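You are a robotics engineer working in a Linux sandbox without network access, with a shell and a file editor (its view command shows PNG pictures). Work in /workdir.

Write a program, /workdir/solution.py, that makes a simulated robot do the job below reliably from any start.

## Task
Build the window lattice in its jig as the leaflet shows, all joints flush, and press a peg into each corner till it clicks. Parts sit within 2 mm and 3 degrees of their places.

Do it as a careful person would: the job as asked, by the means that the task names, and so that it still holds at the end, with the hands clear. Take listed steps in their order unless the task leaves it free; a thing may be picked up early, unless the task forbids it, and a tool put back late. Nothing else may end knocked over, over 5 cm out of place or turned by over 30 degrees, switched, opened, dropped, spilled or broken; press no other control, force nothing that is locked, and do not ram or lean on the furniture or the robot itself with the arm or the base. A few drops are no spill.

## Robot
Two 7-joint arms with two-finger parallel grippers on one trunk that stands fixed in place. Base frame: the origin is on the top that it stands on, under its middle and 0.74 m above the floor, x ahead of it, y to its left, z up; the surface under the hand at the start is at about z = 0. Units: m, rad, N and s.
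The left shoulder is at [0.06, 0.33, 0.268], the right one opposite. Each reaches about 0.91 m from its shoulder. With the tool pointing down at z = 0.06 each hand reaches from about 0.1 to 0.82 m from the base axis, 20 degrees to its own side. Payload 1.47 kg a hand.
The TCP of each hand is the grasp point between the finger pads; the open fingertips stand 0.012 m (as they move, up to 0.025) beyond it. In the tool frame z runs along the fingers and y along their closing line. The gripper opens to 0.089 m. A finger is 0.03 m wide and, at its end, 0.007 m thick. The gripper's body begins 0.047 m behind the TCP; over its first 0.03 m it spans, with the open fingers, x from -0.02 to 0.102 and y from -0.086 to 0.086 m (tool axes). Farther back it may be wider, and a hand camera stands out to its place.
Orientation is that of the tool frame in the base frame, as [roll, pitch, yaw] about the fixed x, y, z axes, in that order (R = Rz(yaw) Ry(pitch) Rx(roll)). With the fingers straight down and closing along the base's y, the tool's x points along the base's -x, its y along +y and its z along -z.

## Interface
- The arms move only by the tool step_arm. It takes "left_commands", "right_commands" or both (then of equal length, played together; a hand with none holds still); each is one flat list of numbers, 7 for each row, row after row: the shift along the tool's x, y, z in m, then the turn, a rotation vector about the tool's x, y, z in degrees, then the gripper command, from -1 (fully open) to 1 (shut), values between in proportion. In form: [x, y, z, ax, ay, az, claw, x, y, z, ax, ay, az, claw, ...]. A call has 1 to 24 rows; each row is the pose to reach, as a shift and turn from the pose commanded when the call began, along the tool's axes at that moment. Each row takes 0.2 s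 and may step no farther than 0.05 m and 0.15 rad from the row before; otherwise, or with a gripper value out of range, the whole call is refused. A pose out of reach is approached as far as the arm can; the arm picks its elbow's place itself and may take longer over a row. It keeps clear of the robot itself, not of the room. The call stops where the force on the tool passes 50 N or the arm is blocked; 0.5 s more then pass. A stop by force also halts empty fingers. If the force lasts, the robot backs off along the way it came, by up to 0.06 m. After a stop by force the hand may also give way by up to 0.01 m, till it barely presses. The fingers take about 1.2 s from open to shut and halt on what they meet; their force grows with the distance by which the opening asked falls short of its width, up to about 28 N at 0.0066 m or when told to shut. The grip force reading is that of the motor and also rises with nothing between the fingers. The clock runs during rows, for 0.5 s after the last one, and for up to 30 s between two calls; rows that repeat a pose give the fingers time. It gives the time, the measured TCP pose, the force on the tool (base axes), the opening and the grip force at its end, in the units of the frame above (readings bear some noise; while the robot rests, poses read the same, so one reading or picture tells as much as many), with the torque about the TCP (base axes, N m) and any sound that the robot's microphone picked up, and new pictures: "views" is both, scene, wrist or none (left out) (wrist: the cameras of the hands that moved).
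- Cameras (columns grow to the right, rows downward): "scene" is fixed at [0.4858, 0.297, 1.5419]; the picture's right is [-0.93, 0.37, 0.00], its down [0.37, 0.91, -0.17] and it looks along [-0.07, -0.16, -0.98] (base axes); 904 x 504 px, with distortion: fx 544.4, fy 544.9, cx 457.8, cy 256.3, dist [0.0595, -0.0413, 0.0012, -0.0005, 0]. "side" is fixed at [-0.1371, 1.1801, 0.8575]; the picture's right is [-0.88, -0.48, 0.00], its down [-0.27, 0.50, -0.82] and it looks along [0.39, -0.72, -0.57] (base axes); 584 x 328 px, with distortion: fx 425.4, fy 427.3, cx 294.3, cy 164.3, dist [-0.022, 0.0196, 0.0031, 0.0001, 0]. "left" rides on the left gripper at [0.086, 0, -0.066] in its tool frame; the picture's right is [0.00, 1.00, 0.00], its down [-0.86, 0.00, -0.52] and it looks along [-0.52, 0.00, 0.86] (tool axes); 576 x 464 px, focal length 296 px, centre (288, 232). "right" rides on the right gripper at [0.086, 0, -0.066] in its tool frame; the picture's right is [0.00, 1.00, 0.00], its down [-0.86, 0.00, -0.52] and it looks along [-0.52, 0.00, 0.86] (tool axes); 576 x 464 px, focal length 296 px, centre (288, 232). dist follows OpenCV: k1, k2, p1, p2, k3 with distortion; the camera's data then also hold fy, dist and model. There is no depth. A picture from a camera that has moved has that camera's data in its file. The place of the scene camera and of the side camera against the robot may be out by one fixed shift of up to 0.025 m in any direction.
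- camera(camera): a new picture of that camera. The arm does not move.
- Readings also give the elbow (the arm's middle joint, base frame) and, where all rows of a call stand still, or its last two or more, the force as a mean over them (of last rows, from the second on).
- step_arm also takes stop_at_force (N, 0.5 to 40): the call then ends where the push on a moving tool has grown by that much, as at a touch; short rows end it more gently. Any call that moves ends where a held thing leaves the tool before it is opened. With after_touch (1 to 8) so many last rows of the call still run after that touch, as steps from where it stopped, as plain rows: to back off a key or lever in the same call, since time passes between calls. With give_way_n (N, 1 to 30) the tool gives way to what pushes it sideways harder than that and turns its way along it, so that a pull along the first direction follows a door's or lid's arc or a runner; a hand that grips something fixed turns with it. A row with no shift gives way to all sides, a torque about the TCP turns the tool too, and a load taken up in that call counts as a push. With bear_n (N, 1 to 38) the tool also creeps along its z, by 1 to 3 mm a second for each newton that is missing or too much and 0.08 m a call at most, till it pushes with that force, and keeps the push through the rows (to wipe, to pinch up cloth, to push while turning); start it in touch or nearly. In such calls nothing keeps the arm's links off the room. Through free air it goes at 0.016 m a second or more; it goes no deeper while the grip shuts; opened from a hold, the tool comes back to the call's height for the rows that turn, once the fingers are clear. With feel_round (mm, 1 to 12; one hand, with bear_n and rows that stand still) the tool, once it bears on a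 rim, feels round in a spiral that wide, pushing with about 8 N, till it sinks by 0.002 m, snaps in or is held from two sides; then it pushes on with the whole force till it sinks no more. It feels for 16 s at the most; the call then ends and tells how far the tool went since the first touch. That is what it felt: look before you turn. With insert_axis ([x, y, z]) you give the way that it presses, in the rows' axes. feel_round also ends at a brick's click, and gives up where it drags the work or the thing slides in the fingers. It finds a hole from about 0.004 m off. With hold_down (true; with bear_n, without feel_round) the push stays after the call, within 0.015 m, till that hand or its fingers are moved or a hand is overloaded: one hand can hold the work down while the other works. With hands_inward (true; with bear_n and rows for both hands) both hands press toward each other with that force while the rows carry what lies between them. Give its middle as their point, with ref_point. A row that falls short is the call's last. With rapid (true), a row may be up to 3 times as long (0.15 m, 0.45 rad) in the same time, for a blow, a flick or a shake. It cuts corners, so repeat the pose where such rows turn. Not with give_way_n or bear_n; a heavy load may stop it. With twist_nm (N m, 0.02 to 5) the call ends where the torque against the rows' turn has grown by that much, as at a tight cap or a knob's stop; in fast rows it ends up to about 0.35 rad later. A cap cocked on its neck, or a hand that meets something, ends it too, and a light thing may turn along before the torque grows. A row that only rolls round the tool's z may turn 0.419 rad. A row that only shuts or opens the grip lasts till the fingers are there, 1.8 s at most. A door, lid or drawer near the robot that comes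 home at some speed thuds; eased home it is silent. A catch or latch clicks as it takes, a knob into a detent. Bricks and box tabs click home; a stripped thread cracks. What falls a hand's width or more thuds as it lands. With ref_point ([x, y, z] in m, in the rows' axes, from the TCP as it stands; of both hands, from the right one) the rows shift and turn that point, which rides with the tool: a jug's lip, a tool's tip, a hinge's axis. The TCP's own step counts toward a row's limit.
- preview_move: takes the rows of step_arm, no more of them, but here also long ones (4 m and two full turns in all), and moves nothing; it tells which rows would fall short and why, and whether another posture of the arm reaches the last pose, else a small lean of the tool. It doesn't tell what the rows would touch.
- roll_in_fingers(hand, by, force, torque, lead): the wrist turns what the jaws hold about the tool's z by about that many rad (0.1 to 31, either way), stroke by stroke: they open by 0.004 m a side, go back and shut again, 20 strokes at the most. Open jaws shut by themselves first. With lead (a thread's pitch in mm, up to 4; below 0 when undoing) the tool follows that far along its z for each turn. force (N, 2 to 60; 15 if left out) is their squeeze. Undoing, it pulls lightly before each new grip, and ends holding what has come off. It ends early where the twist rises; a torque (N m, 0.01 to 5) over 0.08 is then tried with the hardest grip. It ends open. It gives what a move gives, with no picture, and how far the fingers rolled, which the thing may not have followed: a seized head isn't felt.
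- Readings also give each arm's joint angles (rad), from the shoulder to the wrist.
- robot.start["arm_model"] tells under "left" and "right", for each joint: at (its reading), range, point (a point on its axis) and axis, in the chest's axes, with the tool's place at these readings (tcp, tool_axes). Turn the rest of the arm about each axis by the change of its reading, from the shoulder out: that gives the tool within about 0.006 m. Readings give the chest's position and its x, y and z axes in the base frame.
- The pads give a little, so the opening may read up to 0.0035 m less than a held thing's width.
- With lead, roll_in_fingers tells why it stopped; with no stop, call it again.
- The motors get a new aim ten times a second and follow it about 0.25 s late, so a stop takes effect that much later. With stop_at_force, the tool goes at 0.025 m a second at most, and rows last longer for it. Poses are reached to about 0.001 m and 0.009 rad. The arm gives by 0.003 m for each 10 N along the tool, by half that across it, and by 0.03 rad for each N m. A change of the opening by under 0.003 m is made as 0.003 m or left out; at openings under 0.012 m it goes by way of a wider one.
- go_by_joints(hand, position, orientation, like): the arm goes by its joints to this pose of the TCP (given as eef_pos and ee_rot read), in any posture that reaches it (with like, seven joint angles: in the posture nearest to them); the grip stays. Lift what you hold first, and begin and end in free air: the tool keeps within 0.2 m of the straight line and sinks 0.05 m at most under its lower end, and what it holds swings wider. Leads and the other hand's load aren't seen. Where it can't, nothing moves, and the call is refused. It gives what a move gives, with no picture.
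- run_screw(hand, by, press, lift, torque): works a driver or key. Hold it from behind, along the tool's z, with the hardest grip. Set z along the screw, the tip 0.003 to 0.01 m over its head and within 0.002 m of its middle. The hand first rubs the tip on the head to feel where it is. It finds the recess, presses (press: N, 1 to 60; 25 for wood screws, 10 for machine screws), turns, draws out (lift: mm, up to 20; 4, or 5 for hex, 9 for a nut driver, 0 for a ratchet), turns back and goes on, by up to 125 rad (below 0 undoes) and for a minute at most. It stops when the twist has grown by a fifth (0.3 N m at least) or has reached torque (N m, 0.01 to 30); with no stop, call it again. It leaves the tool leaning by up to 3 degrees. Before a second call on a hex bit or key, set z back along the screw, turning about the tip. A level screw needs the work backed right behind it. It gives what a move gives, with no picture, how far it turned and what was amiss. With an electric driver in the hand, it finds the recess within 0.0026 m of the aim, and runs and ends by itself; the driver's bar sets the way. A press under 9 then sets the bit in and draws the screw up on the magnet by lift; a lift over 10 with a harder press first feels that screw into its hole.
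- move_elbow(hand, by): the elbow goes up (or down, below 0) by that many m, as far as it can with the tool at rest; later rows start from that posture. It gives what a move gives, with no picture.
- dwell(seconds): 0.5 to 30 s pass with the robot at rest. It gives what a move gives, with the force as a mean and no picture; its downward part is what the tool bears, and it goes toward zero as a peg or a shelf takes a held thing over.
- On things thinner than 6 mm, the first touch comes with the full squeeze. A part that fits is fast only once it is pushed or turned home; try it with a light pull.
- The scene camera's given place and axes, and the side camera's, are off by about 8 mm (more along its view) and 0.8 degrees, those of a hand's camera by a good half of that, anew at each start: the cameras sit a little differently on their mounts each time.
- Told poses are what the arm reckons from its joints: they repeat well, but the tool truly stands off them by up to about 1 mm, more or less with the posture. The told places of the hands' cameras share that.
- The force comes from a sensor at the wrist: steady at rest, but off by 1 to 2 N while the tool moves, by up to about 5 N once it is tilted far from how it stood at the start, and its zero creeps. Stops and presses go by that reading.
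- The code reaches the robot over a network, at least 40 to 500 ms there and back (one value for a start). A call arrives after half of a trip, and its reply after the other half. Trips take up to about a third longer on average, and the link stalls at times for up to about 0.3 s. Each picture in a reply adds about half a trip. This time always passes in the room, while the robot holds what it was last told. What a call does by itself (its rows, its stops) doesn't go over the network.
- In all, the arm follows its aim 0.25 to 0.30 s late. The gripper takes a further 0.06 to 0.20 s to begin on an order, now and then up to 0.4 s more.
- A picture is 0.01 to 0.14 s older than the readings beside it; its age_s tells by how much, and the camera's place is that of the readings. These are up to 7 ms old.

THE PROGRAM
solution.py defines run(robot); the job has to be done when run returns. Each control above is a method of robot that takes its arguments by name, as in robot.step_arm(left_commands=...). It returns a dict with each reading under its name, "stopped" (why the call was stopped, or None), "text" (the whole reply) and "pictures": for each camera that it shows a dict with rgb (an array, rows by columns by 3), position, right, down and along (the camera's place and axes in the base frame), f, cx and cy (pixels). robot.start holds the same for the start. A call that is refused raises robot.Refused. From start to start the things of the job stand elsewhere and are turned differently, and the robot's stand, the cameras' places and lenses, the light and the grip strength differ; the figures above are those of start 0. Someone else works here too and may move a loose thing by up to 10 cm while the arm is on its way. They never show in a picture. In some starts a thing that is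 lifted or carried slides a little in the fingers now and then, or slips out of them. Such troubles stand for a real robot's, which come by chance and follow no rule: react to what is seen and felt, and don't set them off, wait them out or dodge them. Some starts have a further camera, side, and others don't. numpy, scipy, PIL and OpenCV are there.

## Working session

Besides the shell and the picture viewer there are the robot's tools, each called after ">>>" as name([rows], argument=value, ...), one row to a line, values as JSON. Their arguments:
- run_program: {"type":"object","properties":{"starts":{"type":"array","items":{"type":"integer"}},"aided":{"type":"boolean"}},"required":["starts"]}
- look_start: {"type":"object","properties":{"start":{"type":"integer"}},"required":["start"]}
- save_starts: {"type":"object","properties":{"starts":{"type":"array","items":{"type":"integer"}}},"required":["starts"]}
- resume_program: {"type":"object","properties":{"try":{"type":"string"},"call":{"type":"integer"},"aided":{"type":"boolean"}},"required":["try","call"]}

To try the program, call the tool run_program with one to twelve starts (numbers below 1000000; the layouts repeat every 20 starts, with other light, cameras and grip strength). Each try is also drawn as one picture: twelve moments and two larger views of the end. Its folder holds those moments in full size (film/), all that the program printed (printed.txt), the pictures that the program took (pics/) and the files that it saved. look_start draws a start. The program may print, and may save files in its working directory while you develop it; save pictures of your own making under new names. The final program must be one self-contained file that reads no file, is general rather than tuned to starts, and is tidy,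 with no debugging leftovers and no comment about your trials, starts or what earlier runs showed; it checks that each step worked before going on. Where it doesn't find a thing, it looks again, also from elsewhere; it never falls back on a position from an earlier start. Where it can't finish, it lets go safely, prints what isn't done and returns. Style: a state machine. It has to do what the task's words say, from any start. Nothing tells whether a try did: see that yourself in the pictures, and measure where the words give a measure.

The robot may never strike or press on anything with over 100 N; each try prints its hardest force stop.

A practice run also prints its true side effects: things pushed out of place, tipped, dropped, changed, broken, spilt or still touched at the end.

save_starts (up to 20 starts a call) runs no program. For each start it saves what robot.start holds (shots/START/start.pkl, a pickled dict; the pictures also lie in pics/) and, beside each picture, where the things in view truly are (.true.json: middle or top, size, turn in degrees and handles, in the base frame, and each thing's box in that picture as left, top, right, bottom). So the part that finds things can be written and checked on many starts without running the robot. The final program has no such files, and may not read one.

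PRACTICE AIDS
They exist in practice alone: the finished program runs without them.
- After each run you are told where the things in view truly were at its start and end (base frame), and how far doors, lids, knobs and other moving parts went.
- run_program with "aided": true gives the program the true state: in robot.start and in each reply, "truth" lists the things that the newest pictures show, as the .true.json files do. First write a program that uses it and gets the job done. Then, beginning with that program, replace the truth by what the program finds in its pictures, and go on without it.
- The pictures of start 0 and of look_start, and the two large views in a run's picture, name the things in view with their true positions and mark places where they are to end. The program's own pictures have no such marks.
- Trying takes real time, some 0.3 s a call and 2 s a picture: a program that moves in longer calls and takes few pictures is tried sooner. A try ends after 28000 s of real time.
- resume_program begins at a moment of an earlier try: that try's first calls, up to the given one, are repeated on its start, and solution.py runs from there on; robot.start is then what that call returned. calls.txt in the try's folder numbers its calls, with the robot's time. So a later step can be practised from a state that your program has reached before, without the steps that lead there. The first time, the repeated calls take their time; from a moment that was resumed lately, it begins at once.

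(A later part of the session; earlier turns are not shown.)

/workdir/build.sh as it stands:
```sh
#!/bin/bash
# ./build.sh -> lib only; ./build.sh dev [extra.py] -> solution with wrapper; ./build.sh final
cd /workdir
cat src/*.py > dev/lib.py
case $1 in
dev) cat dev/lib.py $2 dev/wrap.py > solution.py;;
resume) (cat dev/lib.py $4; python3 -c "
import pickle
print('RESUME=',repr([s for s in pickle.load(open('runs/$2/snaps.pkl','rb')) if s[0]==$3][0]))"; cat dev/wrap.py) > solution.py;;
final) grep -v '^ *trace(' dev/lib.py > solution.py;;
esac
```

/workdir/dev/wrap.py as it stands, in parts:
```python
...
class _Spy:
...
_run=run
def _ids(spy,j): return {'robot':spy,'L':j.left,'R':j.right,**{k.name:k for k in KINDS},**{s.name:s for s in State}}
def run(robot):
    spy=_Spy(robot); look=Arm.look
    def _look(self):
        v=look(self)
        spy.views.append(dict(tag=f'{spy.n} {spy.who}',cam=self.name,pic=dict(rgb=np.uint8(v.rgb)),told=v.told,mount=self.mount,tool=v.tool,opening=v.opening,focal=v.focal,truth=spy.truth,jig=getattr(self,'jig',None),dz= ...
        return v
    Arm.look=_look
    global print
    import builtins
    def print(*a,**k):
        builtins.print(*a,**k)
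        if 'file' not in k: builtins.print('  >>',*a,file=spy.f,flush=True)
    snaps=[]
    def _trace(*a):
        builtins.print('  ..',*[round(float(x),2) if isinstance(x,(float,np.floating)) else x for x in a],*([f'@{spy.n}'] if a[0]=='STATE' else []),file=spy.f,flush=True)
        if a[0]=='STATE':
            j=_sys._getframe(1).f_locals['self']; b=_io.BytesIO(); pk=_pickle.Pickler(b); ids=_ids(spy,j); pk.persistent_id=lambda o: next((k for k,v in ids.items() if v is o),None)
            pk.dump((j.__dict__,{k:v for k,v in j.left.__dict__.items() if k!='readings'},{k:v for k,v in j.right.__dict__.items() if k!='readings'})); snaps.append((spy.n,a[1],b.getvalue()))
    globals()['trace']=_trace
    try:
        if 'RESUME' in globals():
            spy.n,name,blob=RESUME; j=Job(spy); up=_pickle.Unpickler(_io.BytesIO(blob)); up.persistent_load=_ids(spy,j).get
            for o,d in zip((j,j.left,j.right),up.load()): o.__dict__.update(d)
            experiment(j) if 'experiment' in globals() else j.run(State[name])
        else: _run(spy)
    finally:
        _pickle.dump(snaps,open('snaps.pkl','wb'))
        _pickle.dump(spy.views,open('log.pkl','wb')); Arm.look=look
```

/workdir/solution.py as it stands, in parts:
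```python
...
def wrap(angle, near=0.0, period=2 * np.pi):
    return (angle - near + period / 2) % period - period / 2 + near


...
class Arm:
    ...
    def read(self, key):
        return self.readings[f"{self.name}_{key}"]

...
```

```bash
cd /workdir && cat src/d_parts.py src/d_pegs.py src/e_arm.py src/f_grips.py
```

```text
# ----------------------------------------------------------------- finding the bars

# For each wood: weights of the tones that make it stand out, and its tones.
WOODS = {"red": ((1.4, 4.0, 0.0), (0.08, 0.23, 0.10)),
         "pale": ((1.8, -1.5, -1.5), (0.48, -0.08, -0.03)),
         "yellow": ((1.2, -1.0, 3.0), (0.33, 0.06, 0.24))}
PLATE_TONE = (-0.07, -0.29, -0.04)
FLAT = leeway((4, 4, 0.5), (0.2, 0.2, 2))
LOOSE = leeway((4, 4, 4), (1, 1, 2))


def table_tone(view):
    grid = level_grid(view.eye[:2] - 0.2, view.eye[:2] + 0.2, 0, 5 * MM)
    return view.table_tone + np.median(sample(view.tones, view.project(grid))[view.sees(grid)], axis=0)


def stripes(view, kind):
    """Level poses of bar-long stripes of the kind's wood, best first."""
    pitch, radius, z = 2 * MM, 0.45, BAR_HEIGHT - 5 * MM
    middle = view.on_plane(view.centre, z)[:2]
    grid = level_grid(middle - radius, middle + radius, z, pitch)
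    wood = sample(view.tones @ np.float32(WOODS[kind.colour][0]), view.project(grid))
    wood[~view.sees(grid)] = np.nan
    size, length = len(grid), int(2 * kind.half_length / pitch) | 1
    peaks = []
    for angle in np.arange(0, 180, 1.5):
        turn = cv2.getRotationMatrix2D((size / 2, size / 2), angle, 1)
        flat = cv2.warpAffine(wood, turn, (size, size), flags=cv2.WARP_INVERSE_MAP | cv2.INTER_LINEAR,
                              borderValue=np.nan)
        for flank in (4, 7):
            inner = np.minimum(np.roll(flat, flank - 3, 1), np.roll(flat, 3 - flank, 1))
            ridge = np.nan_to_num(inner - np.maximum(np.roll(flat, flank, 1), np.roll(flat, -flank, 1)))
            score = cv2.blur(np.clip(2 * ridge, 0, 1), (1, length), borderType=cv2.BORDER_CONSTANT)
            tops = (score > 0.2) & (score == cv2.dilate(score, np.ones((length, 7), np.uint8)))
            for row, column in zip(*np.nonzero(tops)):
                place = middle - radius + pitch * (turn @ [column, row, 1])[::-1]
                peaks.append((score[row, column], place, angle * DEG))
    found = []
    for _, place, yaw in sorted(peaks, key=lambda peak: -peak[0]):
        pose = pose_at((*place, z), wrap(yaw, 0, np.pi))
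        if not any(same_bar(pose, other) for other in found) and wood_of(view, pose) == kind.colour:
            found.append(pose)
    return found[:10]


def same_bar(a, b):
    along, across, _ = abs((inv(b) @ a)[:3, 3])
    return along < 0.15 and across < 9 * MM and abs(a[:3, 0] @ b[:3, 0]) > np.cos(12 * DEG)


def wood_of(view, stripe):
    """Which wood shows along a stripe; or "table" or "plate"."""
    points = apply(stripe, np.linspace(-0.13 * X, 0.13 * X, 60))
    tones = {"table": (0, 0, 0), "plate": PLATE_TONE, **{name: wood[1] for name, wood in WOODS.items()}}
    seen = sample(view.tones, view.project(points))[view.sees(points)]
    nearest = norm((seen[:, None] - list(tones.values())) * (0.2, 1, 1), axis=2).argmin(1)
    return list(tones)[np.bincount(nearest, minlength=1).argmax()]


@dataclass
class Sighting:
    """A bar as it lies, with a mark from 0 to 1 for how well it fits the pictures."""

    kind: Kind
    pose: np.ndarray
    mark: float


def fit_bar(views, kind, pose, reaches=(3, 2, 1.5)):
    result = fit(views, kind.outline, pose, LOOSE, reaches)
    x, across = kind.outline[:, 0, 0], abs(kind.outline[:, 1, 0]) < 0.9
    weakest = min(result.share(part) for part in (across, x > 0.1, x < -0.1))
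    return Sighting(kind, result.pose, (result.support + weakest) / 2)


def fit_sides(views, kind, axis, eye, lifts):
    """Fits the two long sides of a bar that lay along that axis as seen from the eye."""
    length, width, top = kind.half_size
    sides = np.array([e for s in (1, -1) for e in edge((-length, s * width, top), (length, s * width, top), -s * Y)])
    rays = apply(axis, [-length * X, length * X]) - eye
    fits = []
    for *heights, aside in product(lifts, lifts, (0, -4 * MM, 4 * MM)):
        ends = eye + rays * (np.c_[heights] + top - eye[2]) / rays[:, 2:]
        x, y, z = unit(ends[1] - ends[0])
        pose = pose_at(ends.mean(0), np.arctan2(y, x), -np.arcsin(z)) @ pose_at(aside * Y)
        fits.append(fit(views, sides, pose, LOOSE if len(lifts) > 1 else FLAT, (5, 3, 2)))
    return max(fits, key=lambda result: result.support).pose


def slide_home(views, kind, pose):
    """The best fit of a bar that lies somewhere along that pose's x axis."""
    across = kind.outline[abs(kind.outline[:, 1, 0]) < 0.9]

    def edges_found(start):
        return sum(find_edges(view, inv(view.pose) @ start, outline, 1.5)[3].mean()
                   for view in views for outline in (across, kind.outline))

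    starts = sorted((pose @ pose_at(slide * MM * X) for slide in range(-60, 61, 2)), key=edges_found)
    return max((fit_bar(views, kind, start) for start in starts[-8:]), key=lambda bar: bar.mark)


def make_out_bar(views, kind, axis, eye):
    """The bar near that axis: upright on the table if that fits, else raised, tilted or toppled."""
    bars = [slide_home(views, kind, fit_sides(views, kind, axis, eye, [0]))]
    if bars[0].mark < 0.7:
        for lies in ((kind, replace(kind, turns=2)), (replace(kind, turns=1), replace(kind, turns=3))):
            pose = fit_sides(views, lies[0], axis, eye, [0, 0.017, 0.034])
            bars += [slide_home(views, lie, pose) for lie in lies]
    return max(bars, key=lambda bar: bar.mark - 0.05 * bool(bar.kind.turns))


def fit_held_bar(view, kind, expected):
    """The pose of the bar in the fingers, where it may have sunk and pivoted."""
    best = fit([view], kind.outline, expected, leeway((1, 1, 0.15), (0.2, 0.1, 0.5)), (5, 3, 2, 2))
    pivot = pose_at(apply(inv(expected), view.tool[:3, 3]) * X)
    needed = best.support + 0.12
    for sunk, pitch in product((0, 3, 6, 9), range(-15, 16, 3)) if needed < 1 else ():
        slid = expected @ pivot @ pose_at(-sunk * MM * Z, pitch=pitch * DEG) @ inv(pivot)
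        result = fit([view], kind.outline, slid, leeway((2, 1, 1), (0.2, 1, 0.5)), (5, 3, 2, 2))
        if result.support > needed:
            best, needed = result, result.support
    return best


def hidden_by(kind, pose, eye, points):
    """Which points a bar at that pose hides from the eye, or nearly hides."""
    eye, points = apply(inv(pose), eye), apply(inv(pose), points)
    half = kind.half_size + 1.5 * MM
    crossings = (np.array([-half, half])[:, None] - eye) / (points - eye + 1e-9)
    return crossings.min(0).max(1) < np.minimum(crossings.max(0).min(1), 1)


def refit_jig(view, jig, laid, held=()):
    """The jig's pose as this view shows it, from its own edges and those of the bars laid."""
    bars = [(kind, kind.seat(offset)) for kind, offset in laid]
    eye = apply(inv(jig), view.eye)
    outlines = [placed(pose, kind.outline) for kind, pose in bars] + [JIG_OUTLINE]
    for k, bar in enumerate(bars + [(kind, inv(jig) @ pose) for kind, pose in held]):
        outlines = [edges if k == j < len(bars) else edges[~hidden_by(*bar, eye, edges[:, 0])]
                    for j, edges in enumerate(outlines)]
    return fit([view], np.concatenate(outlines), jig, leeway((1, 1, 0.2), (0.05, 0.05, 0.3)), (4, 3, 2, 1.5))


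# ----------------------------------------------------------------- finding the pegs
# A peg's frame lies in the middle of its head, with x toward its tip.

HEAD_RADIUS = 8 * MM
PEG_CROWN, PEG_SHOULDER, PEG_TIP = -7.75 * MM, 5.25 * MM, 25.25 * MM
PEG_PROFILES = ([(PEG_CROWN, 5.5 * MM), (-PEG_SHOULDER, HEAD_RADIUS), (PEG_SHOULDER, HEAD_RADIUS)],
                [(PEG_SHOULDER, 4 * MM), (PEG_TIP - 3 * MM, 4 * MM), (PEG_TIP, 2.5 * MM)])
PEG_SOLIDS = [np.array([(x, r * np.cos(a), r * np.sin(a)) for x, r in profile for a in np.arange(24) * 15 * DEG])
              for profile in PEG_PROFILES]
PEG_WEIGHTS = np.float32((-1, 0.8, 0))
# The ways in which a peg rests, as its pitch and its height: lying level, lying on its
# tip, hanging in a hole of its stand, and standing on its head.
PEG_RESTS = ((0, HEAD_RADIUS), (13 * DEG, 9 * MM), (90 * DEG, 31 * MM), (-90 * DEG, -PEG_CROWN))


def peg_outline(eye):
    """The silhouette of head and shaft as seen from the eye."""
    sight = unit(-eye)
    plane = np.linalg.svd(sight[None])[2][1:]

    def flatten(points):
        return np.float32((points - eye) @ plane.T / ((points - eye) @ sight)[:, None] * norm(eye) / MM)

    hulls = [solid[cv2.convexHull(flatten(solid), returnPoints=False)[:, 0]] for solid in PEG_SOLIDS]
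    edges = []
    for hull, other in zip(hulls, hulls[::-1]):
        sides = np.roll(hull, -1, 0) - hull
        lengths = norm(sides @ plane.T, axis=1)
        stations = np.arange(0, lengths.sum(), 2 * MM)
        side = np.searchsorted(lengths.cumsum(), stations)
        points = hull[side] + sides[side] * (1 - (lengths.cumsum()[side] - stations) / lengths[side])[:, None]
        inward = unit(np.cross(sides[side], sight))
        inward *= np.sign(np.sum(inward * (hull.mean(0) - points), 1))[:, None]
        cover = flatten(other)
        free = [cv2.pointPolygonTest(cover, point.tolist(), True) < -0.7 for point in flatten(points)]
        edges.append(np.stack([points, np.cross(inward, sight), inward], 1)[free])
    return np.concatenate(edges)


def dark_spots(view):
    """Places that look like a peg's head, best first."""
    pitch, radius = 2 * MM, view.eye[2]
    middle = view.on_plane(view.centre, 0)[:2]
    grid = level_grid(middle - radius, middle + radius, HEAD_RADIUS, pitch)
    dark = sample(view.tones @ PEG_WEIGHTS, view.project(grid))
    dark = np.where(view.sees(grid), np.minimum(dark, 0.7), 0.2)

    def around(distance):
        steps = np.round(np.array(rim((0, 0, 0), distance / pitch))[:, 0, :2]).astype(int)
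        return np.sort([np.roll(dark, step, (0, 1)) for step in steps], axis=0)

    score = cv2.GaussianBlur(np.minimum(dark, around(5 * MM)[2]) - around(15 * MM)[7], (0, 0), 0.7)
    tops = (score > 0.1) & (score == cv2.dilate(score, np.ones((13, 13), np.uint8)))
    return grid[tops][np.argsort(-score[tops])][:30]


def peg_mark(view, pose):
    """The share of the silhouette at which a peg's dark wood stands out from what is around it."""
    points, _, inward = placed(pose, peg_outline(apply(inv(pose), view.eye))).transpose(1, 0, 2)
    inside, outside = (sample(view.tones, view.project(points + d * inward)) for d in (2 * MM, -2.5 * MM))
    dark = (inside @ PEG_WEIGHTS > 0.25) & ((inside - outside) @ PEG_WEIGHTS > 0.15)
    return np.sum(dark & view.sees(points)) / (len(points) + 3)


def make_out_peg(views, spot, eye):
    """The best fit of a peg whose head was seen at that spot from the eye."""
    pegs = []
    for pitch, z in PEG_RESTS:
        head = eye + (spot - eye) * (z - eye[2]) / (spot[2] - eye[2])
        upright = abs(pitch) > 1
        spread = leeway((1, 4, 4), 0.5) if upright else leeway((4, 4, 0.3), (0.1, 0.5, 20))
        for yaw in [0] if upright else range(0, 360, 20):
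            pose = fit(views, peg_outline, pose_at(head, yaw * DEG, pitch), spread, (6, 4, 2, 1.5)).pose
            result = fit(views, peg_outline, pose_at(pose[:3, 3], angles_of(pose)[0], pitch), spread, [1.5])
            mark = np.mean([peg_mark(view, result.pose) for view in views])
            pegs.append(Sighting(None, result.pose, (2 * mark + result.support) / 3))
    return max(pegs, key=lambda peg: peg.mark)



# ----------------------------------------------------------------------------- arms

TRAVEL_HEIGHT = 0.18
# The corners of the camera, the gripper's body and the wrist, in the tool's frame.
HAND = np.array([*product([0.105], (-0.03, 0.03), (-0.045, -0.11)),
                 *product((-0.02, 0.02), (-0.07, 0.07), [-0.04]),
                 *product((-0.045, 0.045), (-0.045, 0.045), (-0.11, -0.2, -0.3))])


def in_the_open(points, jig):
    """Which points keep clear of the leaflet, which leans back behind the jig, and of the wall."""
    x, y, z = apply(inv(jig), points).T
    at_leaflet = (x > 0.16 + 0.4 * z) & (abs(y) < 0.25) & (z < 0.28)
    return ~at_leaflet & (x < 0.35)


class Setback(Exception):
    """A step didn't work out; the state machine recovers and tries again."""


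class Arm:
    """One arm with its gripper and camera."""

    def __init__(self, robot, name, readings):
        self.robot, self.name, self.readings = robot, name, readings
        self.side = 1 if name == "left" else -1
        self.model = robot.start["arm_model"][name]
        self.chest = np.array(robot.start["chest position"])
        self.shoulder = self.chest + self.model["point"][0]
        self.height_error = 0.0
        self.mount = np.eye(4)
        self.jig = None
        self.table_tone = np.zeros(3)
        self.aim = self.pose
        self.asked_opening = self.opening
        self.heard = ""

    def read(self, key):
        return self.readings[f"{self.name}_{key}"]

    @property
    def pose(self):
        return pose_at(self.read("eef_pos") - self.height_error * Z, *self.read("ee_rot")[::-1])

    @property
    def opening(self):
        return self.read("gripper_width")

    @property
    def force(self):
        return np.array(self.read("force"))

    def look(self):
        picture = self.robot.camera(camera=self.name)["pictures"][self.name]
        return View(picture, self.pose, self.opening, self.mount, self.table_tone)

    def middle_yaw(self, pose):
        """The tool's yaw at which the last joint would be in the middle of its range."""
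        wrist = apply(pose, -0.2 * Z) - self.shoulder
        return np.arctan2(wrist[1], wrist[0]) + self.side * 135 * DEG

    def twist(self, pose):
        """How far the last joint would be from the middle of its range."""
        return abs(wrap(yaw_of(pose) - self.middle_yaw(pose)))

    def has_room(self, pose):
        return self.jig is None or in_the_open(apply(pose, HAND), self.jig).all()

    def path(self, goals, stride, turn):
        """Poses through the goals, turning the way that keeps the last joint in its range."""
        last = np.r_[self.aim[:3, 3], angles_of(self.aim @ FINGERS_DOWN)]
        last[3] = wrap(last[3], self.middle_yaw(self.aim) + self.side * self.read("joint angles")[6])
        poses = []
        for goal in goals:
            end = np.r_[goal[:3, 3], angles_of(goal @ FINGERS_DOWN)]
            end[3] = wrap(end[3], self.middle_yaw(goal))
            way = end - last
            count = int(max(norm(way[:3]) / stride, norm(way[3:]) / turn)) + 1
            poses += [tool_at(q[:3], *q[3:]) for q in np.linspace(last, end, count + 1)[1:]]
            last = end
        return poses

    def rows(self, poses):
        claw = np.clip(1 - 2 * self.asked_opening / FULL_OPENING, -1, 1)
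        steps = [step_of(inv(self.aim) @ pose) for pose in poses]
        numbers = [float(v) for step in steps for v in (*step[:3], *step[3:] / DEG, claw)]
        return {f"{self.name}_commands": numbers}

    def play(self, poses, **options):
        """Runs the poses as rows. Returns why the arm stopped early, or None."""
        for first in range(0, len(poses), 20):
            batch = poses[first:first + 20]
            reply = self.robot.step_arm(**self.rows(batch), **options)
            self.readings.update(reply)
            self.heard += reply["text"]
            self.aim = batch[-1]
            if reply["stopped"]:
                self.aim = self.pose
                return reply["stopped"]
            if "out of reach" in reply["text"]:
                self.aim = self.pose
                raise Setback(f"the {self.name} hand fell short")
        return None

    def trust_reading(self, share):
        """Draws the pose believed to be commanded toward the measured one."""
        self.aim = self.aim @ nudge(share * step_of(inv(self.aim) @ self.pose))

    def can_reach(self, *goals):
        if any(self.twist(goal) > 165 * DEG or not self.has_room(goal) for goal in goals[-2:]):
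            return False
        reply = self.robot.preview_move(**self.rows(self.path(goals, 0.15, 0.6)[-24:]))
        return "fall short" not in reply["text"]

    def move(self, *goals, speed=0.2, spin=0.6):
        stopped = self.play(self.path(goals, speed * 0.2, spin * 0.2))
        distance, angle = gap(self.pose, goals[-1])
        if stopped or distance > 10 * MM or angle > 4 * DEG:
            self.trust_reading(1)
            raise Setback(f"the {self.name} hand didn't get there ({stopped})")
        self.trust_reading(0.3)

    def route(self, goal):
        """The way to the goal over the top of everything on the table."""
        high = [at_height(pose, max(pose[2, 3], TRAVEL_HEIGHT)) for pose in (self.aim, goal)]
        return [*high, goal]

    def travel(self, *choices):
        """Goes to the first of the poses that is in reach, and returns it."""
        for goal in choices:
            if self.can_reach(*self.route(goal)):
                self.move(*self.route(goal))
                return goal
        raise Setback(f"out of the {self.name} hand's reach")

    def settle(self, goal):
        """Homes in on a near pose. A small sway first gets the motors past their dead band."""
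        for attempt in range(3):
            distance, angle = gap(self.pose, goal)
            if distance < (0.6 + 0.1 * attempt) * MM and angle < 0.004 + 0.001 * attempt:
                return
            self.trust_reading(0.5 if attempt else 0)
            sway = shifted(goal, 1.5 * MM * Z) @ pose_at(roll=(-1) ** attempt * 0.7 * DEG)
            self.play(self.path([sway], 0.01, 0.05) + [sway, sway, goal, goal])

    def feel(self, shift, force, **options):
        """Shifts the tool slowly. Returns whether a touch of that force ended the move."""
        start = self.aim
        stopped = self.play(self.path([shifted(start, shift)], 4 * MM, 0.05), stop_at_force=force, **options)
        if stopped:
            self.aim = shifted(start, unit(shift) * (unit(shift) @ (self.pose - start)[:3, 3]))
        return bool(stopped)

    def rise(self, height):
        """Withdraws the fingers along their length, then goes up to at least that height."""
        clear = self.aim @ pose_at(-0.03 * Z)
        if self.aim[2, 3] < height:
            self.move(clear, at_height(clear, max(clear[2, 3], height)), speed=0.1)

    def raise_elbow(self):
        self.readings.update(self.robot.move_elbow(hand=self.name, by=0.3))
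        self.trust_reading(0.5)

    def grip(self, opening):
        self.asked_opening = opening
        self.play([self.aim])

# ---------------------------------------------------------------------------- grips

PEG_TILT = 57 * DEG


def bar_grips(arm, bar):
    """Tool poses that grip the bar where the fingers will fit into the lattice, best first."""
    kind, (yaw, pitch, roll) = bar.kind, angles_of(bar.pose)
    outward = bar.pose[1, 3] - arm.jig[1, 3]
    # Far from the jig the hand leans inward, away from whatever stands next to the workplace.
    lean = 12 * DEG * np.sign(outward) * (abs(outward) > 0.41)
    depth = min(kind.grip_depth, 2 * kind.half_size[2] - 3 * MM) - 0.012 * abs(lean)
    for places in ((-0.027, 0.027), (-0.08, 0.08)) if kind.upper else ((0,), (-0.044, 0.044), (-0.086, 0.086)):
        frames = [pose_at(bar.pose[:3, 3], yaw, pitch, roll + lean * np.cos(yaw)) @ pose_at(yaw=turn)
                  for turn in (0, np.pi)]
        frames.sort(key=lambda frame: arm.twist(frame @ FINGERS_DOWN))
        for frame, along in product(frames, places):
            yield frame @ tool_at((along, 0, kind.half_size[2] - depth + FINGER_REACH)), frame


def clutter(views, points):
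    """How unlike the bare table these points of it look, from 0 to 1."""
    tones = [np.where(view.sees(points)[:, None], sample(view.tones, view.project(points)), 1) for view in views]
    return np.clip(norm(np.array(tones) * (3, 8, 8), axis=2) - 0.6, 0, 1).mean()


def peg_grips(arm, peg, views):
    """Tool poses and openings that take a peg off the table, across its head or end to end."""
    yaw, pitch, _ = angles_of(peg)
    foot = pose_at((*peg[:2, 3], 0), yaw)
    ways = [((along, 0, 0), turn, 2 * HEAD_RADIUS, abs(along) * 8)
            for along, turn in product((0, 0.008, -0.008), (0, np.pi))]
    if abs(pitch) < 1:
        ways += [(((PEG_CROWN + PEG_TIP) / 2, aside, 0), turn, PEG_TIP - PEG_CROWN, 0.15 + abs(aside) * 8)
                 for aside, turn in product((0, 0.009, -0.009), (np.pi / 2, -np.pi / 2))]
    grips = []
    for (place, turn, width, cost), tilt in product(ways, (0, 30 * DEG, PEG_TILT)):
        frame = foot @ pose_at(place, turn)
        under_fingers = [(x, s * (width / 2 + y), 0) for x in np.linspace(-0.015, 0.015, 11)
                         for y in np.linspace(0.005, 0.012, 4) for s in (1, -1)]
        tool = frame @ low_grip(tilt)
        cost += clutter(views, apply(frame, under_fingers)) + 0.3 * tilt + 0.01 * arm.twist(tool)
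        if not tilt or not any(place):
            grips.append((cost, tool, width))
    return [grip[1:] for grip in sorted(grips, key=lambda grip: grip[0])]


def low_grip(tilt):
    """The tool pose that has its pads round a head at the origin, just clear of the table."""
    if not tilt:
        return tool_at((FINGER_REACH + 1.5 * MM) * Z)
    tool = tool_at((0, 0, 0), tilt=tilt)
    corner = np.array([3.5 * MM * np.cos(tilt), 0, 1.2 * MM])
    return shifted(tool, corner - apply(tool, (-0.015, 0, FINGER_REACH)))
```

```bash
cd /workdir && python3 - <<'E'
s=open('dev/wrap.py').read()
s=s.replace("def _ids(spy,j): return {'robot':spy,","def _ids(spy,j): return {**{c.__name__:c for c in (Sighting,View,Kind,Fit)},'robot':spy,")
old=s[s.index("            j=_sys._getframe(1).f_locals['self']"):s.index("    globals()['trace']")]
new='''            try:
                j=_sys._getframe(1).f_locals['self']; b=_io.BytesIO(); pk=_pickle.Pickler(b); ids={id(v):k for k,v in _ids(spy,j).items()}; pk.persistent_id=lambda o: ids.get(id(o))
                pk.dump(({k:v for k,v in j.__dict__.items() if k!='views'},{k:v for k,v in j.left.__dict__.items() if k not in('readings','heard')},{k:v for k,v in j.right.__dict__.items() if k not in('readings','heard')})); snaps.append((spy.n,a[1],b.getvalue()))
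            except Exception as e: builtins.print('snap failed',e,file=spy.f)
'''
s=s.replace(old,new)
open('dev/wrap.py','w').write(s)
E
./build.sh dev && python3 -c "import ast;ast.parse(open('/workdir/solution.py').read())"; df -h /workdir | tail -1; du -sh runs
```

```text
/dev/vda        252G  2.7G   79G   4% /
1019M	runs
```

>>> run_program(starts=[0,9], aided=true)

```text
start 0: the program ran to its end; ended at 1004 s after 494 calls; force stops 0; side effects: none; picture: runs/012_start0/film.png
truly, at the start (base frame, m): lattice stile middle [0.195, 0.164, 0.011], turned -179.0 degrees; lower lattice bar middle [0.348, 0.256, 0.011], turned 178.0 degrees; lower lattice bar middle [0.401, 0.301, 0.011], turned -3.0 degrees; lower lattice bar middle [0.346, 0.351, 0.011], turned -4.0 degrees; lattice stile middle [0.378, 0.212, 0.011], turned -1.0 degrees; lattice rail middle [0.337, -0.229, 0.011], turned -2.0 degrees; cross lattice bar middle [0.367, -0.334, 0.011], turned 0.0 degrees; cross lattice bar middle [0.374, -0.366, 0.011], turned 0.0 degrees; cross lattice bar middle [0.383, -0.417, 0.011], turned -4.0 degrees; cross lattice bar middle [0.477, -0.48, 0.011], turned 178.0 degrees; lattice rail middle [0.353, -0.28, 0.011], turned -3.0 degrees; corner peg middle [0.498, 0.523, 0.008], turned -51.0 degrees; corner peg middle [0.202, 0.49, 0.008], turned 28.0 degrees; corner peg middle [0.546, 0.437, 0.008], turned 32.0 degrees; corner peg middle [0.278, 0.476, 0.008], turned 70.0 degrees; leaflet middle [0.638, -0.037, 0.133], turned -88.0 degrees
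truly, at the end (base frame, m): lattice stile middle [0.373, -0.14, 0.023], turned -180.0 degrees; lower lattice bar middle [0.373, -0.084, 0.023], turned 180.0 degrees; lower lattice bar middle [0.373, -0.03, 0.023], turned 0.0 degrees; lower lattice bar middle [0.373, 0.024, 0.023], turned 0.0 degrees; lattice stile middle [0.373, 0.08, 0.023], turned 0.0 degrees; lattice rail middle [0.485, -0.03, 0.023], turned 90.0 degrees; cross lattice bar middle [0.439, -0.03, 0.023], turned 90.0 degrees; cross lattice bar middle [0.307, -0.03, 0.023], turned 90.0 degrees; cross lattice bar middle [0.395, -0.03, 0.023], turned 90.0 degrees; cross lattice bar middle [0.351, -0.03, 0.023], turned -90.0 degrees; lattice rail middle [0.261, -0.03, 0.023], turned 90.0 degrees; corner peg middle [0.498, 0.523, 0.008], turned -51.0 degrees; corner peg middle [0.279, 0.363, 0.008], turned -137.0 degrees; corner peg middle [0.485, -0.14, 0.031], turned -146.0 degrees; corner peg middle [0.278, 0.476, 0.008], turned 70.0 degrees; peg stand middle [0.373, 0.402, 0.011], turned -90.0 degrees
CARRY_BAR: the left hand fell short
PRESS_PEG: the peg didn't click
LAY_OUT_PEG: the left hand fell short
LAY_OUT_PEG: the left hand fell short
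FINISH: the left hand didn't get there (stopped in row 2 (left hand): the arm was blocked (arm near the robot's body); the commanded pose is now the measured one)

start 9: the program ran to its end; ended at 1023 s after 559 calls; force stops 2, the hardest at 56 N; side effects: none; picture: runs/012_start9/film.png
truly, at the start (base frame, m): lattice stile middle [0.152, 0.189, 0.011], turned 2.0 degrees; lower lattice bar middle [0.322, 0.313, 0.011], turned 0.0 degrees; lower lattice bar middle [0.326, 0.357, 0.011], turned 5.0 degrees; lower lattice bar middle [0.285, 0.409, 0.011], turned 2.0 degrees; lattice stile middle [0.327, 0.265, 0.011], turned -2.0 degrees; lattice rail middle [0.206, -0.168, 0.011], turned -6.0 degrees; cross lattice bar middle [0.328, -0.281, 0.011], turned -1.0 degrees; cross lattice bar middle [0.304, -0.322, 0.011], turned 2.0 degrees; cross lattice bar middle [0.293, -0.366, 0.011], turned -3.0 degrees; cross lattice bar middle [0.32, -0.423, 0.011], turned -6.0 degrees; lattice rail middle [0.317, -0.231, 0.011], turned -1.0 degrees; corner peg middle [0.506, 0.462, 0.008], turned 21.0 degrees; corner peg middle [0.201, 0.46, 0.008], turned -167.0 degrees; corner peg middle [0.2, 0.534, 0.008], turned -105.0 degrees; corner peg middle [0.346, 0.529, 0.008], turned 53.0 degrees; peg stand middle [0.323, 0.452, 0.011], turned -90.0 degrees
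truly, at the end (base frame, m): lattice stile middle [0.323, -0.09, 0.023], turned 0.0 degrees; lower lattice bar middle [0.323, -0.034, 0.023], turned 0.0 degrees; lower lattice bar middle [0.323, 0.02, 0.023], turned 0.0 degrees; lower lattice bar middle [0.323, 0.074, 0.023], turned 0.0 degrees; lattice stile middle [0.323, 0.13, 0.023], turned 0.0 degrees; lattice rail middle [0.435, 0.02, 0.023], turned -90.0 degrees; cross lattice bar middle [0.389, 0.02, 0.023], turned 90.0 degrees; cross lattice bar middle [0.257, 0.02, 0.023], turned 90.0 degrees; cross lattice bar middle [0.345, 0.02, 0.023], turned 90.0 degrees; cross lattice bar middle [0.301, 0.02, 0.023], turned 90.0 degrees; lattice rail middle [0.211, 0.02, 0.023], turned 90.0 degrees; corner peg middle [0.435, -0.09, 0.031], turned -124.0 degrees; corner peg middle [0.404, -0.063, 0.029], turned -82.0 degrees; corner peg middle [0.2, 0.534, 0.008], turned -105.0 degrees; corner peg middle [0.428, -0.051, 0.041], turned -173.0 degrees; slat blank middle [0.332, -0.492, 0.066], turned -90.0 degrees
PRESS_PEG: the peg didn't click
PRESS_PEG: the peg didn't click
PRESS_PEG: the peg didn't click
left to lay: 0 to peg: 4
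```

```bash
cd /workdir && awk '/STATE FIND_PEG/{f=1} f' runs/012_start0/trace.txt | cut -c1-330 | head -120
```

```text
  .. STATE FIND_PEG @377
378 can_reach<travel<survey<find_peg preview_move  every row is in reach
379 move<travel<survey<find_peg l 813.9 [349.8, 354.6, 355.7] [89.8, 22.1, -0.1] F [-0.1, -0.7, -0.3] [0.06, 0.02, 0.01] w 0.0889 0.0 q [-1.9, 1.3, 2.3, 2.2, -0.5, 1.7, -0.9]  
380 raise_elbow<survey<find_peg l 815.8 [350.3, 354.8, 356.0] [89.8, 22.1, -0.1] F [0.1, -0.4, -0.4] [0.02, 0.05, 0.0] w 0.0889 0.0 q [-2.8, 0.7, 2.7, 2.2, 0.1, 1.6, -1.7] {'hand': 'left', 'by': 0.3} left hand out of reach, approached as far as the arm can: row 1
381 look<survey<find_peg camera left view 71
  .. survey [537.98 431.95   7.99] 0.96 [274.26 467.09   7.99] 0.95 [194.25 484.48  10.01] 0.93 [490.77 527.34   9.82] 0.92 [268.13 688.44   8.  ] 0.62 [233.36 109.9    8.46] 0.60
382 can_reach<look_closely<examine_peg<find_peg preview_move  every row is in reach
383 move<look_closely<examine_peg<find_peg l 822.9 [537.3, 503.4, 87.8] [89.8, 33.2, -0.2] F [0.1, -0.2, 0.2] [0.04, 0.06, 0.0] w 0.0889 0.1 q [-2.9, -0.8, 2.2, 1.7, 1.0, 1.6, -2.7]  
384 look<look_closely<examine_peg<find_peg camera left view 72
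385 move<look_closely<examine_peg<find_peg l 825.1 [538.0, 455.7, 103.4] [89.9, 14.9, -0.1] F [0.0, -0.2, 0.1] [0.01, 0.04, 0.02] w 0.0889 0.0 q [-2.5, -0.6, 2.0, 2.0, 0.9, 1.2, -2.5]  
386 look<look_closely<examine_peg<find_peg camera left view 73
  .. peg [538.44 432.78   8.46] [32.8  12.96 -0.  ] 0.87
  .. STATE LAY_OUT_PEG @386
387 can_reach<take_peg<<genexpr><lay_out_peg preview_move  every row is in reach
388 move<take_peg<<genexpr><lay_out_peg l 831.5 [538.8, 432.8, 179.8] [-147.2, -0.1, -0.1] F [0.0, -0.3, 0.1] [0.0, 0.03, 0.03] w 0.0243 0.0 q [-2.1, -1.0, 1.5, 2.0, 1.0, 1.4, -0.3]  
389 move<take_peg<<genexpr><lay_out_peg l 833.0 [538.6, 433.7, 70.8] [-147.1, -0.1, -0.1] F [0.1, -0.4, 0.3] [0.05, 0.05, 0.01] w 0.0243 0.0 q [-2.1, -1.1, 1.7, 2.1, 1.2, 1.2, -0.4]  
390 look<take_peg<<genexpr><lay_out_peg camera left view 74
  .. check [  0.61  -0.3   -0.75   0.    -0.03 -15.48] 0.74 0.93
391 settle<take_peg<<genexpr><lay_out_peg l 835.5 [538.2, 433.0, 71.3] [-147.1, -0.0, -0.1] F [-0.1, -0.8, 0.1] [0.1, 0.0, 0.01] w 0.0243 0.1 q [-2.1, -1.1, 1.7, 2.1, 1.2, 1.2, -0.4]  
392 feel<take_peg<<genexpr><lay_out_peg l 838.9 [538.0, 432.9, 26.2] [-147.1, -0.0, -0.1] F [-0.2, -0.4, 0.1] [0.04, 0.0, 0.01] w 0.0243 0.0 q [-2.2, -1.1, 1.8, 2.1, 1.3, 1.2, -0.4] {'stop_at_force': 4} 
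393 grip<take_peg<<genexpr><lay_out_peg l 840.6 [538.0, 432.7, 26.3] [-147.1, -0.0, -0.1] F [-0.4, -0.4, 0.0] [0.03, -0.04, 0.02] w 0.016 27.6 q [-2.2, -1.1, 1.8, 2.1, 1.3, 1.2, -0.4]  
394 move<lay_out_peg l 845.6 [409.9, 212.0, 75.9] [96.9, -0.2, 0.0] F [-0.3, -0.4, 0.2] [0.05, -0.03, 0.02] w 0.016 27.7 q [-1.2, -0.8, 1.5, 2.5, 1.0, 1.0, -1.9]  
395 move<lay_out_peg l 847.1 [402.7, 199.5, 37.9] [90.2, -0.0, 0.1] F [-0.2, -0.6, -0.2] [0.07, -0.01, 0.0] w 0.016 27.5 q [-1.2, -0.8, 1.7, 2.5, 1.1, 0.9, -2.0]  
396 feel<lay_out_peg l 849.1 [403.4, 199.1, 26.1] [90.2, -0.0, 0.1] F [0.0, -0.4, 0.4] [0.03, 0.0, 0.01] w 0.016 28.2 q [-1.3, -0.8, 1.7, 2.5, 1.1, 0.9, -2.0] {'stop_at_force': 3} stopped in row 5 (left hand): force
397 grip<let_go<lay_out_peg l 851.0 [403.3, 199.1, 26.1] [90.2, -0.0, 0.1] F [-0.3, -0.3, 0.2] [0.02, -0.02, 0.01] w 0.0224 0.1 q [-1.3, -0.8, 1.7, 2.5, 1.1, 0.9, -2.0]  
  .. STATE FIND_PEG @397
398 can_reach<look_closely<examine_peg<find_peg preview_move  every row is in reach
399 move<look_closely<examine_peg<find_peg l 854.7 [402.0, 269.3, 87.4] [89.7, 33.2, 0.0] F [-0.2, -0.5, 0.0] [0.04, 0.02, 0.02] w 0.0889 0.1 q [-1.2, -0.1, 1.1, 2.6, 0.9, 0.9, -2.4]  
400 look<look_closely<examine_peg<find_peg camera left view 75
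401 move<look_closely<examine_peg<find_peg l 856.7 [402.0, 222.7, 103.6] [90.1, 14.8, 0.1] F [0.0, -0.6, 0.0] [0.07, 0.01, 0.01] w 0.0889 0.1 q [-1.0, -0.5, 1.2, 2.6, 0.9, 0.9, -2.1]  
402 look<look_closely<examine_peg<find_peg camera left view 76
  .. peg [401.44 198.23   7.78] [-89.38   0.03  -0.  ] 0.91
  .. STATE PICK_PEG @402
403 can_reach<take_peg<<genexpr><pick_peg preview_move  every row is in reach
404 move<take_peg<<genexpr><pick_peg l 861.5 [401.1, 213.3, 72.2] [90.2, 57.1, -0.2] F [0.3, 0.0, 0.0] [-0.01, 0.07, -0.02] w 0.0243 0.1 q [-0.9, 0.2, 0.7, 2.6, 1.1, 1.0, -2.6]  
405 look<take_peg<<genexpr><pick_peg camera left view 77
  .. check [-0.41  0.23 -0.64 -0.   -0.05  6.3 ] 1.0 0.94
406 settle<take_peg<<genexpr><pick_peg l 864.0 [401.1, 213.1, 72.6] [90.4, 56.9, -0.3] F [0.1, -0.3, -0.1] [0.01, 0.06, -0.02] w 0.0243 0.0 q [-0.9, 0.2, 0.7, 2.6, 1.1, 1.0, -2.6]  
407 feel<take_peg<<genexpr><pick_peg l 867.3 [401.5, 213.4, 27.0] [90.4, 56.9, -0.3] F [0.0, 0.0, 0.1] [0.0, 0.04, -0.01] w 0.0243 0.0 q [-0.9, 0.4, 0.7, 2.5, 1.1, 0.8, -2.7] {'stop_at_force': 4} 
408 grip<take_peg<<genexpr><pick_peg l 869.0 [401.5, 213.4, 27.1] [90.4, 56.9, -0.3] F [0.0, -0.4, 0.0] [0.02, 0.06, -0.01] w 0.0156 28.1 q [-0.9, 0.4, 0.7, 2.5, 1.1, 0.8, -2.7]  
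  .. STATE CARRY_PEG @408
409 can_reach<carry_peg preview_move  left hand would fall short: row 7, 8 (row 7: the arm is stretched; short by 0.045 m and 0.0 rad; no clear posture reaches the last pose from here; it does with the tool turned by [0.0, -0.436, -0.279] rad about the base axes)
410 can_reach<carry_peg preview_move  every row is in reach
411 move<carry_peg l 874.8 [398.8, 139.2, 94.0] [44.8, -33.2, -0.1] F [-0.1, -0.1, -0.4] [-0.01, 0.0, 0.03] w 0.0156 27.8 q [-0.8, -0.7, 1.6, 2.6, 0.2, 0.6, -1.7]  
412 move<carry_peg l 878.3 [470.3, -155.1, 93.9] [44.8, -33.2, 0.1] F [-0.1, -0.2, 0.0] [-0.02, 0.0, 0.03] w 0.0156 28.2 q [-1.5, -1.1, 2.1, 1.3, 0.3, 1.2, -1.5]  
  .. STATE SET_PEG @412
413 look<set_peg camera left view 78
  .. held [ 0.15 -0.34 -0.04  0.   -0.15 -2.71] 0.62 jig [ 0.18  1.29 -0.93] 0.84
414 move<set_peg l 880.5 [471.0, -153.5, 77.0] [44.8, -33.2, 0.1] F [-0.1, -0.3, 0.0] [0.0, 0.0, 0.03] w 0.0156 27.7 q [-1.5, -1.1, 2.2, 1.3, 0.3, 1.2, -1.5]  
415 settle<set_peg l 882.4 [471.2, -153.3, 77.3] [44.9, -33.2, 0.1] F [-0.3, -0.6, -0.3] [0.04, -0.04, 0.05] w 0.0156 27.8 q [-1.5, -1.1, 2.2, 1.3, 0.3, 1.2, -1.5]  
416 feel<set_peg l 884.4 [471.2, -153.5, 65.7] [44.8, -33.1, 0.2] F [-0.3, -0.7, -1.3] [-0.03, 0.06, 0.05] w 0.0156 28.0 q [-1.5, -1.1, 2.2, 1.3, 0.3, 1.2, -1.5] {'stop_at_force': 4} stopped in row 4 (left hand): force
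  .. depth (0, 0) 7.78
417 grip<let_go<set_peg l 886.0 [471.7, -153.7, 66.6] [44.9, -33.1, 0.1] F [-0.2, -0.1, -0.1] [-0.02, -0.01, 0.02] w 0.0228 0.1 q [-1.5, -1.1, 2.2, 1.3, 0.3, 1.2, -1.5]  
418 look<set_peg camera left view 79
  .. STATE PRESS_PEG @418
419 move<press_peg l 888.0 [471.3, -153.5, 96.7] [44.9, -33.1, 0.1] F [0.0, -0.5, -0.4] [0.04, -0.01, 0.05] w 0.0228 0.2 q [-1.5, -1.1, 2.1, 1.3, 0.3, 1.2, -1.5]  
420 move<press_peg l 890.1 [484.6, -140.6, 96.2] [44.9, 0.2, 0.0] F [-0.3, -0.3, 0.0] [0.03, -0.02, 0.01] w 0.0 22.0 q [-1.8, -0.9, 2.3, 1.4, 0.6, 1.1, -1.9]  
421 feel<press_peg l 893.1 [486.0, -141.2, 76.0] [44.9, 0.1, 0.1] F [-1.3, -0.1, 2.4] [0.03, 0.04, 0.02] w 0.0 23.0 q [-1.8, -0.9, 2.4, 1.4, 0.7, 1.1, -1.9] {'stop_at_force': 20} stopped in row 11 (left hand): force
  .. pressed 4.16 False
422 feel<press_peg l 895.2 [487.0, -141.9, 74.9] [44.9, 0.2, -0.3] F [-10.6, 7.9, 30.7] [0.3, 0.3, 0.02] w 0.0 22.3 q [-1.8, -0.9, 2.4, 1.4, 0.7, 1.1, -1.9] {'stop_at_force': 40} 
  .. pressed 3.06 False
  >> PRESS_PEG: the peg didn't click
  .. STATE RECOVER @422
423 look<recover camera left view 80
424 move<rise<recover l 898.1 [484.6, -140.5, 179.8] [44.9, 0.1, 0.0] F [0.1, -0.5, -0.2] [0.05, 0.04, 0.01] w 0.0 22.7 q [-1.7, -0.8, 2.3, 1.3, 0.6, 1.3, -1.8]  heard: snap
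425 look<recover camera left view 81
  .. STATE CHOOSE @425
  .. STATE FIND_PEG @425
426 can_reach<travel<survey<find_peg preview_move  every row is in reach
427 move<travel<survey<find_peg l 904.4 [349.3, 354.4, 355.4] [90.1, 22.2, -0.3] F [-0.3, -0.4, -0.4] [0.02, -0.02, 0.03] w 0.0885 0.0 q [-2.1, 1.1, 2.4, 2.2, -0.3, 1.6, -1.1]  
428 raise_elbow<survey<find_peg l 906.2 [349.4, 353.9, 355.4] [90.0, 22.1, -0.2] F [-0.3, -0.2, 0.1] [0.01, -0.02, 0.03] w 0.0885 0.0 q [-2.9, 0.6, 2.7, 2.2, 0.1, 1.6, -1.7] {'hand': 'left', 'by': 0.3} left hand out of reach, approached as far as the arm can: row 1
429 look<survey<find_peg camera left view 82
  .. survey [194.27 483.83  10.09] 0.94 [273.86 466.61   7.99] 0.93 [491.14 527.84   8.  ] 0.91 [268.05 683.33   9.08] 0.63 [233.04 112.78   8.47] 0.59 [379.29 381.27  10.07] 0.56
430 can_reach<look_closely<examine_peg<find_peg preview_move  every row is in reach
431 move<look_closely<examine_peg<find_peg l 913.6 [194.5, 554.8, 87.8] [89.7, 32.8, 0.0] F [-0.1, -0.7, 0.1] [0.08, 0.01, 0.01] w 0.0885 0.0 q [-2.7, 1.1, 1.6, 2.4, -0.7, 1.5, -2.0]  
432 look<look_closely<examine_peg<find_peg camera left view 83
433 move<look_closely<examine_peg<find_peg l 915.8 [193.9, 509.0, 103.8] [89.8, 14.9, 0.0] F [-0.3, -0.3, -0.2] [0.02, 0.0, 0.02] w 0.0885 0.2 q [-3.1, 1.1, 2.0, 2.8, -0.8, 1.3, -1.9]  
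434 look<look_closely<examine_peg<find_peg camera left view 84
  .. peg [193.34 485.86   7.4 ] [27.95  0.18 -0.  ] 0.9
  .. STATE LAY_OUT_PEG @434
435 can_reach<take_peg<<genexpr><lay_out_peg preview_move  left hand would fall short: row 6, 7 (row 6: the arm would meet the robot's body; short by 0.044 m and 0.0 rad; another posture of the arm reaches the last pose)
436 can_reach<take_peg<<genexpr><lay_out_peg preview_move  left hand would fall short: row 3, 4, 5 (row 3: the arm would meet the robot's body; short by 0.011 m and 0.541 rad; another posture of the arm reaches the last pose)
437 can_reach<take_peg<<genexpr><lay_out_peg preview_move  left hand would fall short: row 6, 7 (row 6: the arm would meet the robot's body; short by 0.038 m and 0.0 rad; another posture of the arm reaches the last pose)
438 can_reach<take_peg<<genexpr><lay_out_peg preview_move  left hand would fall short: row 6, 7 (row 6: the arm would meet the robot's body; short by 0.051 m and 0.0 rad; another posture of the arm reaches the last pose)
439 can_reach<take_peg<<genexpr><lay_out_peg preview_move  left hand would fall short: row 3, 4, 5 (row 3: the arm would meet the robot's body; short by 0.01 m and 0.559 rad; another posture of the arm reaches the last pose)
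440 can_reach<take_peg<<genexpr><lay_out_peg preview_move  left hand would fall short: row 3, 4, 5 (row 3: the arm would meet the robot's body; short by 0.014 m and 0.559 rad; another posture of the arm reaches the last pose)
441 can_reach<take_peg<<genexpr><lay_out_peg preview_move  left hand would fall short: row 4, 5, 6, 7 (row 4: joint 1, 2 at its end (1 is at the shoulder); short by 0.005 m and 0.367 rad; no clear posture reaches the last pose from here; it does with the tool turned by [-0.052, -0.244, -0.087] rad about the base axes)
442 can_reach<take_peg<<genexpr><lay_out_peg preview_move  left hand would fall short: row 3, 4 (row 3: the arm would meet the robot's body; short by 0.036 m and 0.0 rad; another posture of the arm reaches the last pose)
443 can_reach<take_peg<<genexpr><lay_out_peg preview_move  left hand would fall short: row 8, 9, 10 (row 8: the arm would meet the robot's body; short by 0.001 m and 2.356 rad; another posture of the arm reaches the last pose)
444 can_reach<take_peg<<genexpr><lay_out_peg preview_move  every row is in reach
445 move<take_peg<<genexpr><lay_out_peg l 924.7 [195.1, 487.5, 74.5] [28.1, 30.2, 0.0] F [0.2, -0.4, 0.3] [0.05, 0.04, -0.03] w 0.0243 0.0 q [-2.4, 1.4, 1.7, 2.6, -1.0, 1.9, -2.4]  
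446 look<take_peg<<genexpr><lay_out_peg camera left view 85
  .. check [ 0.84  0.58 -0.29  0.    0.48 -0.4 ] 0.87 0.92
447 settle<take_peg<<genexpr><lay_out_peg l 927.3 [196.2, 487.5, 75.6] [28.1, 29.9, 0.0] F [0.2, -0.4, 0.3] [0.04, 0.04, -0.04] w 0.0243 0.1 q [-2.4, 1.4, 1.7, 2.6, -1.0, 1.9, -2.4]  
448 settle<take_peg<<genexpr><lay_out_peg l 929.2 [195.3, 486.7, 75.6] [28.1, 29.9, 0.0] F [0.0, -0.5, 0.3] [0.07, 0.01, -0.04] w 0.0243 0.0 q [-2.4, 1.4, 1.7, 2.6, -1.0, 1.9, -2.4]  
449 feel<take_peg<<genexpr><lay_out_peg l 932.6 [195.2, 487.1, 30.4] [28.1, 29.9, 0.0] F [0.1, -0.4, 0.1] [0.05, 0.03, -0.03] w 0.0243 0.1 q [-2.4, 1.4, 1.6, 2.6, -1.1, 1.8, -2.4] {'stop_at_force': 4} 
450 grip<take_peg<<genexpr><lay_out_peg l 934.5 [195.2, 487.1, 30.5] [28.1, 29.9, 0.0] F [0.1, -0.5, 0.1] [0.07, 0.02, -0.04] w 0.016 28.2 q [-2.4, 1.4, 1.6, 2.6, -1.1, 1.8, -2.4]  
451 move<lay_out_peg l 939.3 [267.6, 386.2, 81.2] [111.9, 30.3, -0.1] F [-0.2, -0.3, -0.3] [0.01, 0.0, 0.04] w 0.016 27.8 q [-2.8, 1.8, 1.6, 2.9, -1.2, 1.6, -1.0]  left hand out of reach, approached as far as the arm can: row 16 (row 16: the arm would meet the robot's body; short by 0.005 m and 0.052 rad)
  >> LAY_OUT_PEG: the left hand fell short
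  .. STATE RECOVER @451
452 look<recover camera left view 86
453 feel<recover l 943.8 [268.0, 386.3, 29.9] [111.9, 30.3, -0.0] F [-0.1, -0.5, 0.5] [0.03, 0.03, 0.03] w 0.016 28.1 q [-2.9, 2.0, 1.3, 2.9, -1.5, 1.7, -1.1] {'stop_at_force': 3} stopped in row 16 (left hand): force
454 grip<let_go<recover l 945.7 [267.0, 386.8, 30.0] [111.9, 30.3, -0.0] F [-0.1, -0.3, 0.3] [0.03, 0.02, 0.03] w 0.0228 0.0 q [-2.9, 2.0, 1.3, 2.9, -1.5, 1.7, -1.1]  
455 move<rise<recover l 948.4 [262.2, 399.6, 180.6] [111.9, 30.1, -0.2] F [0.2, -0.3, -0.2] [0.0, 0.07, 0.01] w 0.0228 0.1 q [-2.7, 1.8, 2.0, 2.8, -0.8, 1.6, -1.0]  
456 look<recover camera left view 87
  .. STATE CHOOSE @456
  .. STATE FIND_PEG @456
457 can_reach<travel<survey<find_peg preview_move  every row is in reach
458 move<travel<survey<find_peg l 953.7 [351.2, 354.0, 355.9] [90.1, 21.7, 0.3] F [-0.1, -0.5, -0.3] [0.04, 0.0, 0.01] w 0.0885 0.0 q [-1.9, 1.2, 2.3, 2.2, -0.5, 1.7, -1.0]  
459 raise_elbow<survey<find_peg l 955.8 [350.7, 353.8, 355.4] [90.0, 21.7, 0.3] F [-0.2, -0.7, 0.1] [0.07, 0.0, 0.02] w 0.0885 0.0 q [-3.0, 0.6, 2.8, 2.2, 0.2, 1.6, -1.7] {'hand': 'left', 'by': 0.3} left hand out of reach, approached as far as the arm can: row 1
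460 look<survey<find_peg camera left view 88
  .. survey [262.09 382.01   7.99] 0.96 [274.28 467.35   8.81] 0.95 [490.29 527.56   9.67] 0.92 [233.21 112.56   8.56] 0.68 [510.1  111.92   8.29] 0.58 [267.59 683.47   9.33] 0.58
461 can_reach<look_closely<examine_peg<find_peg preview_move  every row is in reach
462 move<look_closely<examine_peg<find_peg l 963.6 [263.1, 451.1, 88.1] [90.1, 33.0, -0.2] F [-0.1, -0.3, 0.1] [0.03, 0.01, 0.01] w 0.0885 0.0 q [-2.7, 0.8, 1.7, 2.7, -0.4, 1.1, -2.0]  
463 look<look_closely<examine_peg<find_peg camera left view 89
464 move<look_closely<examine_peg<find_peg l 965.8 [263.0, 405.6, 103.2] [90.0, 14.9, -0.2] F [-0.4, -0.7, -0.1] [0.08, -0.04, 0.01] w 0.0885 0.0 q [-2.9, 0.9, 2.2, 2.9, -0.6, 1.1, -1.6]  
465 look<look_closely<examine_peg<find_peg camera left view 90
  .. peg [262.39 382.08   7.72] [112.31   0.08  -0.  ] 0.95
  .. STATE LAY_OUT_PEG @465
466 can_reach<take_peg<<genexpr><lay_out_peg preview_move  left hand would fall short: row 3, 4 (row 3: the arm would meet the robot's body; short by 0.011 m and 0.0 rad; another posture of the arm reaches the last pose)
```

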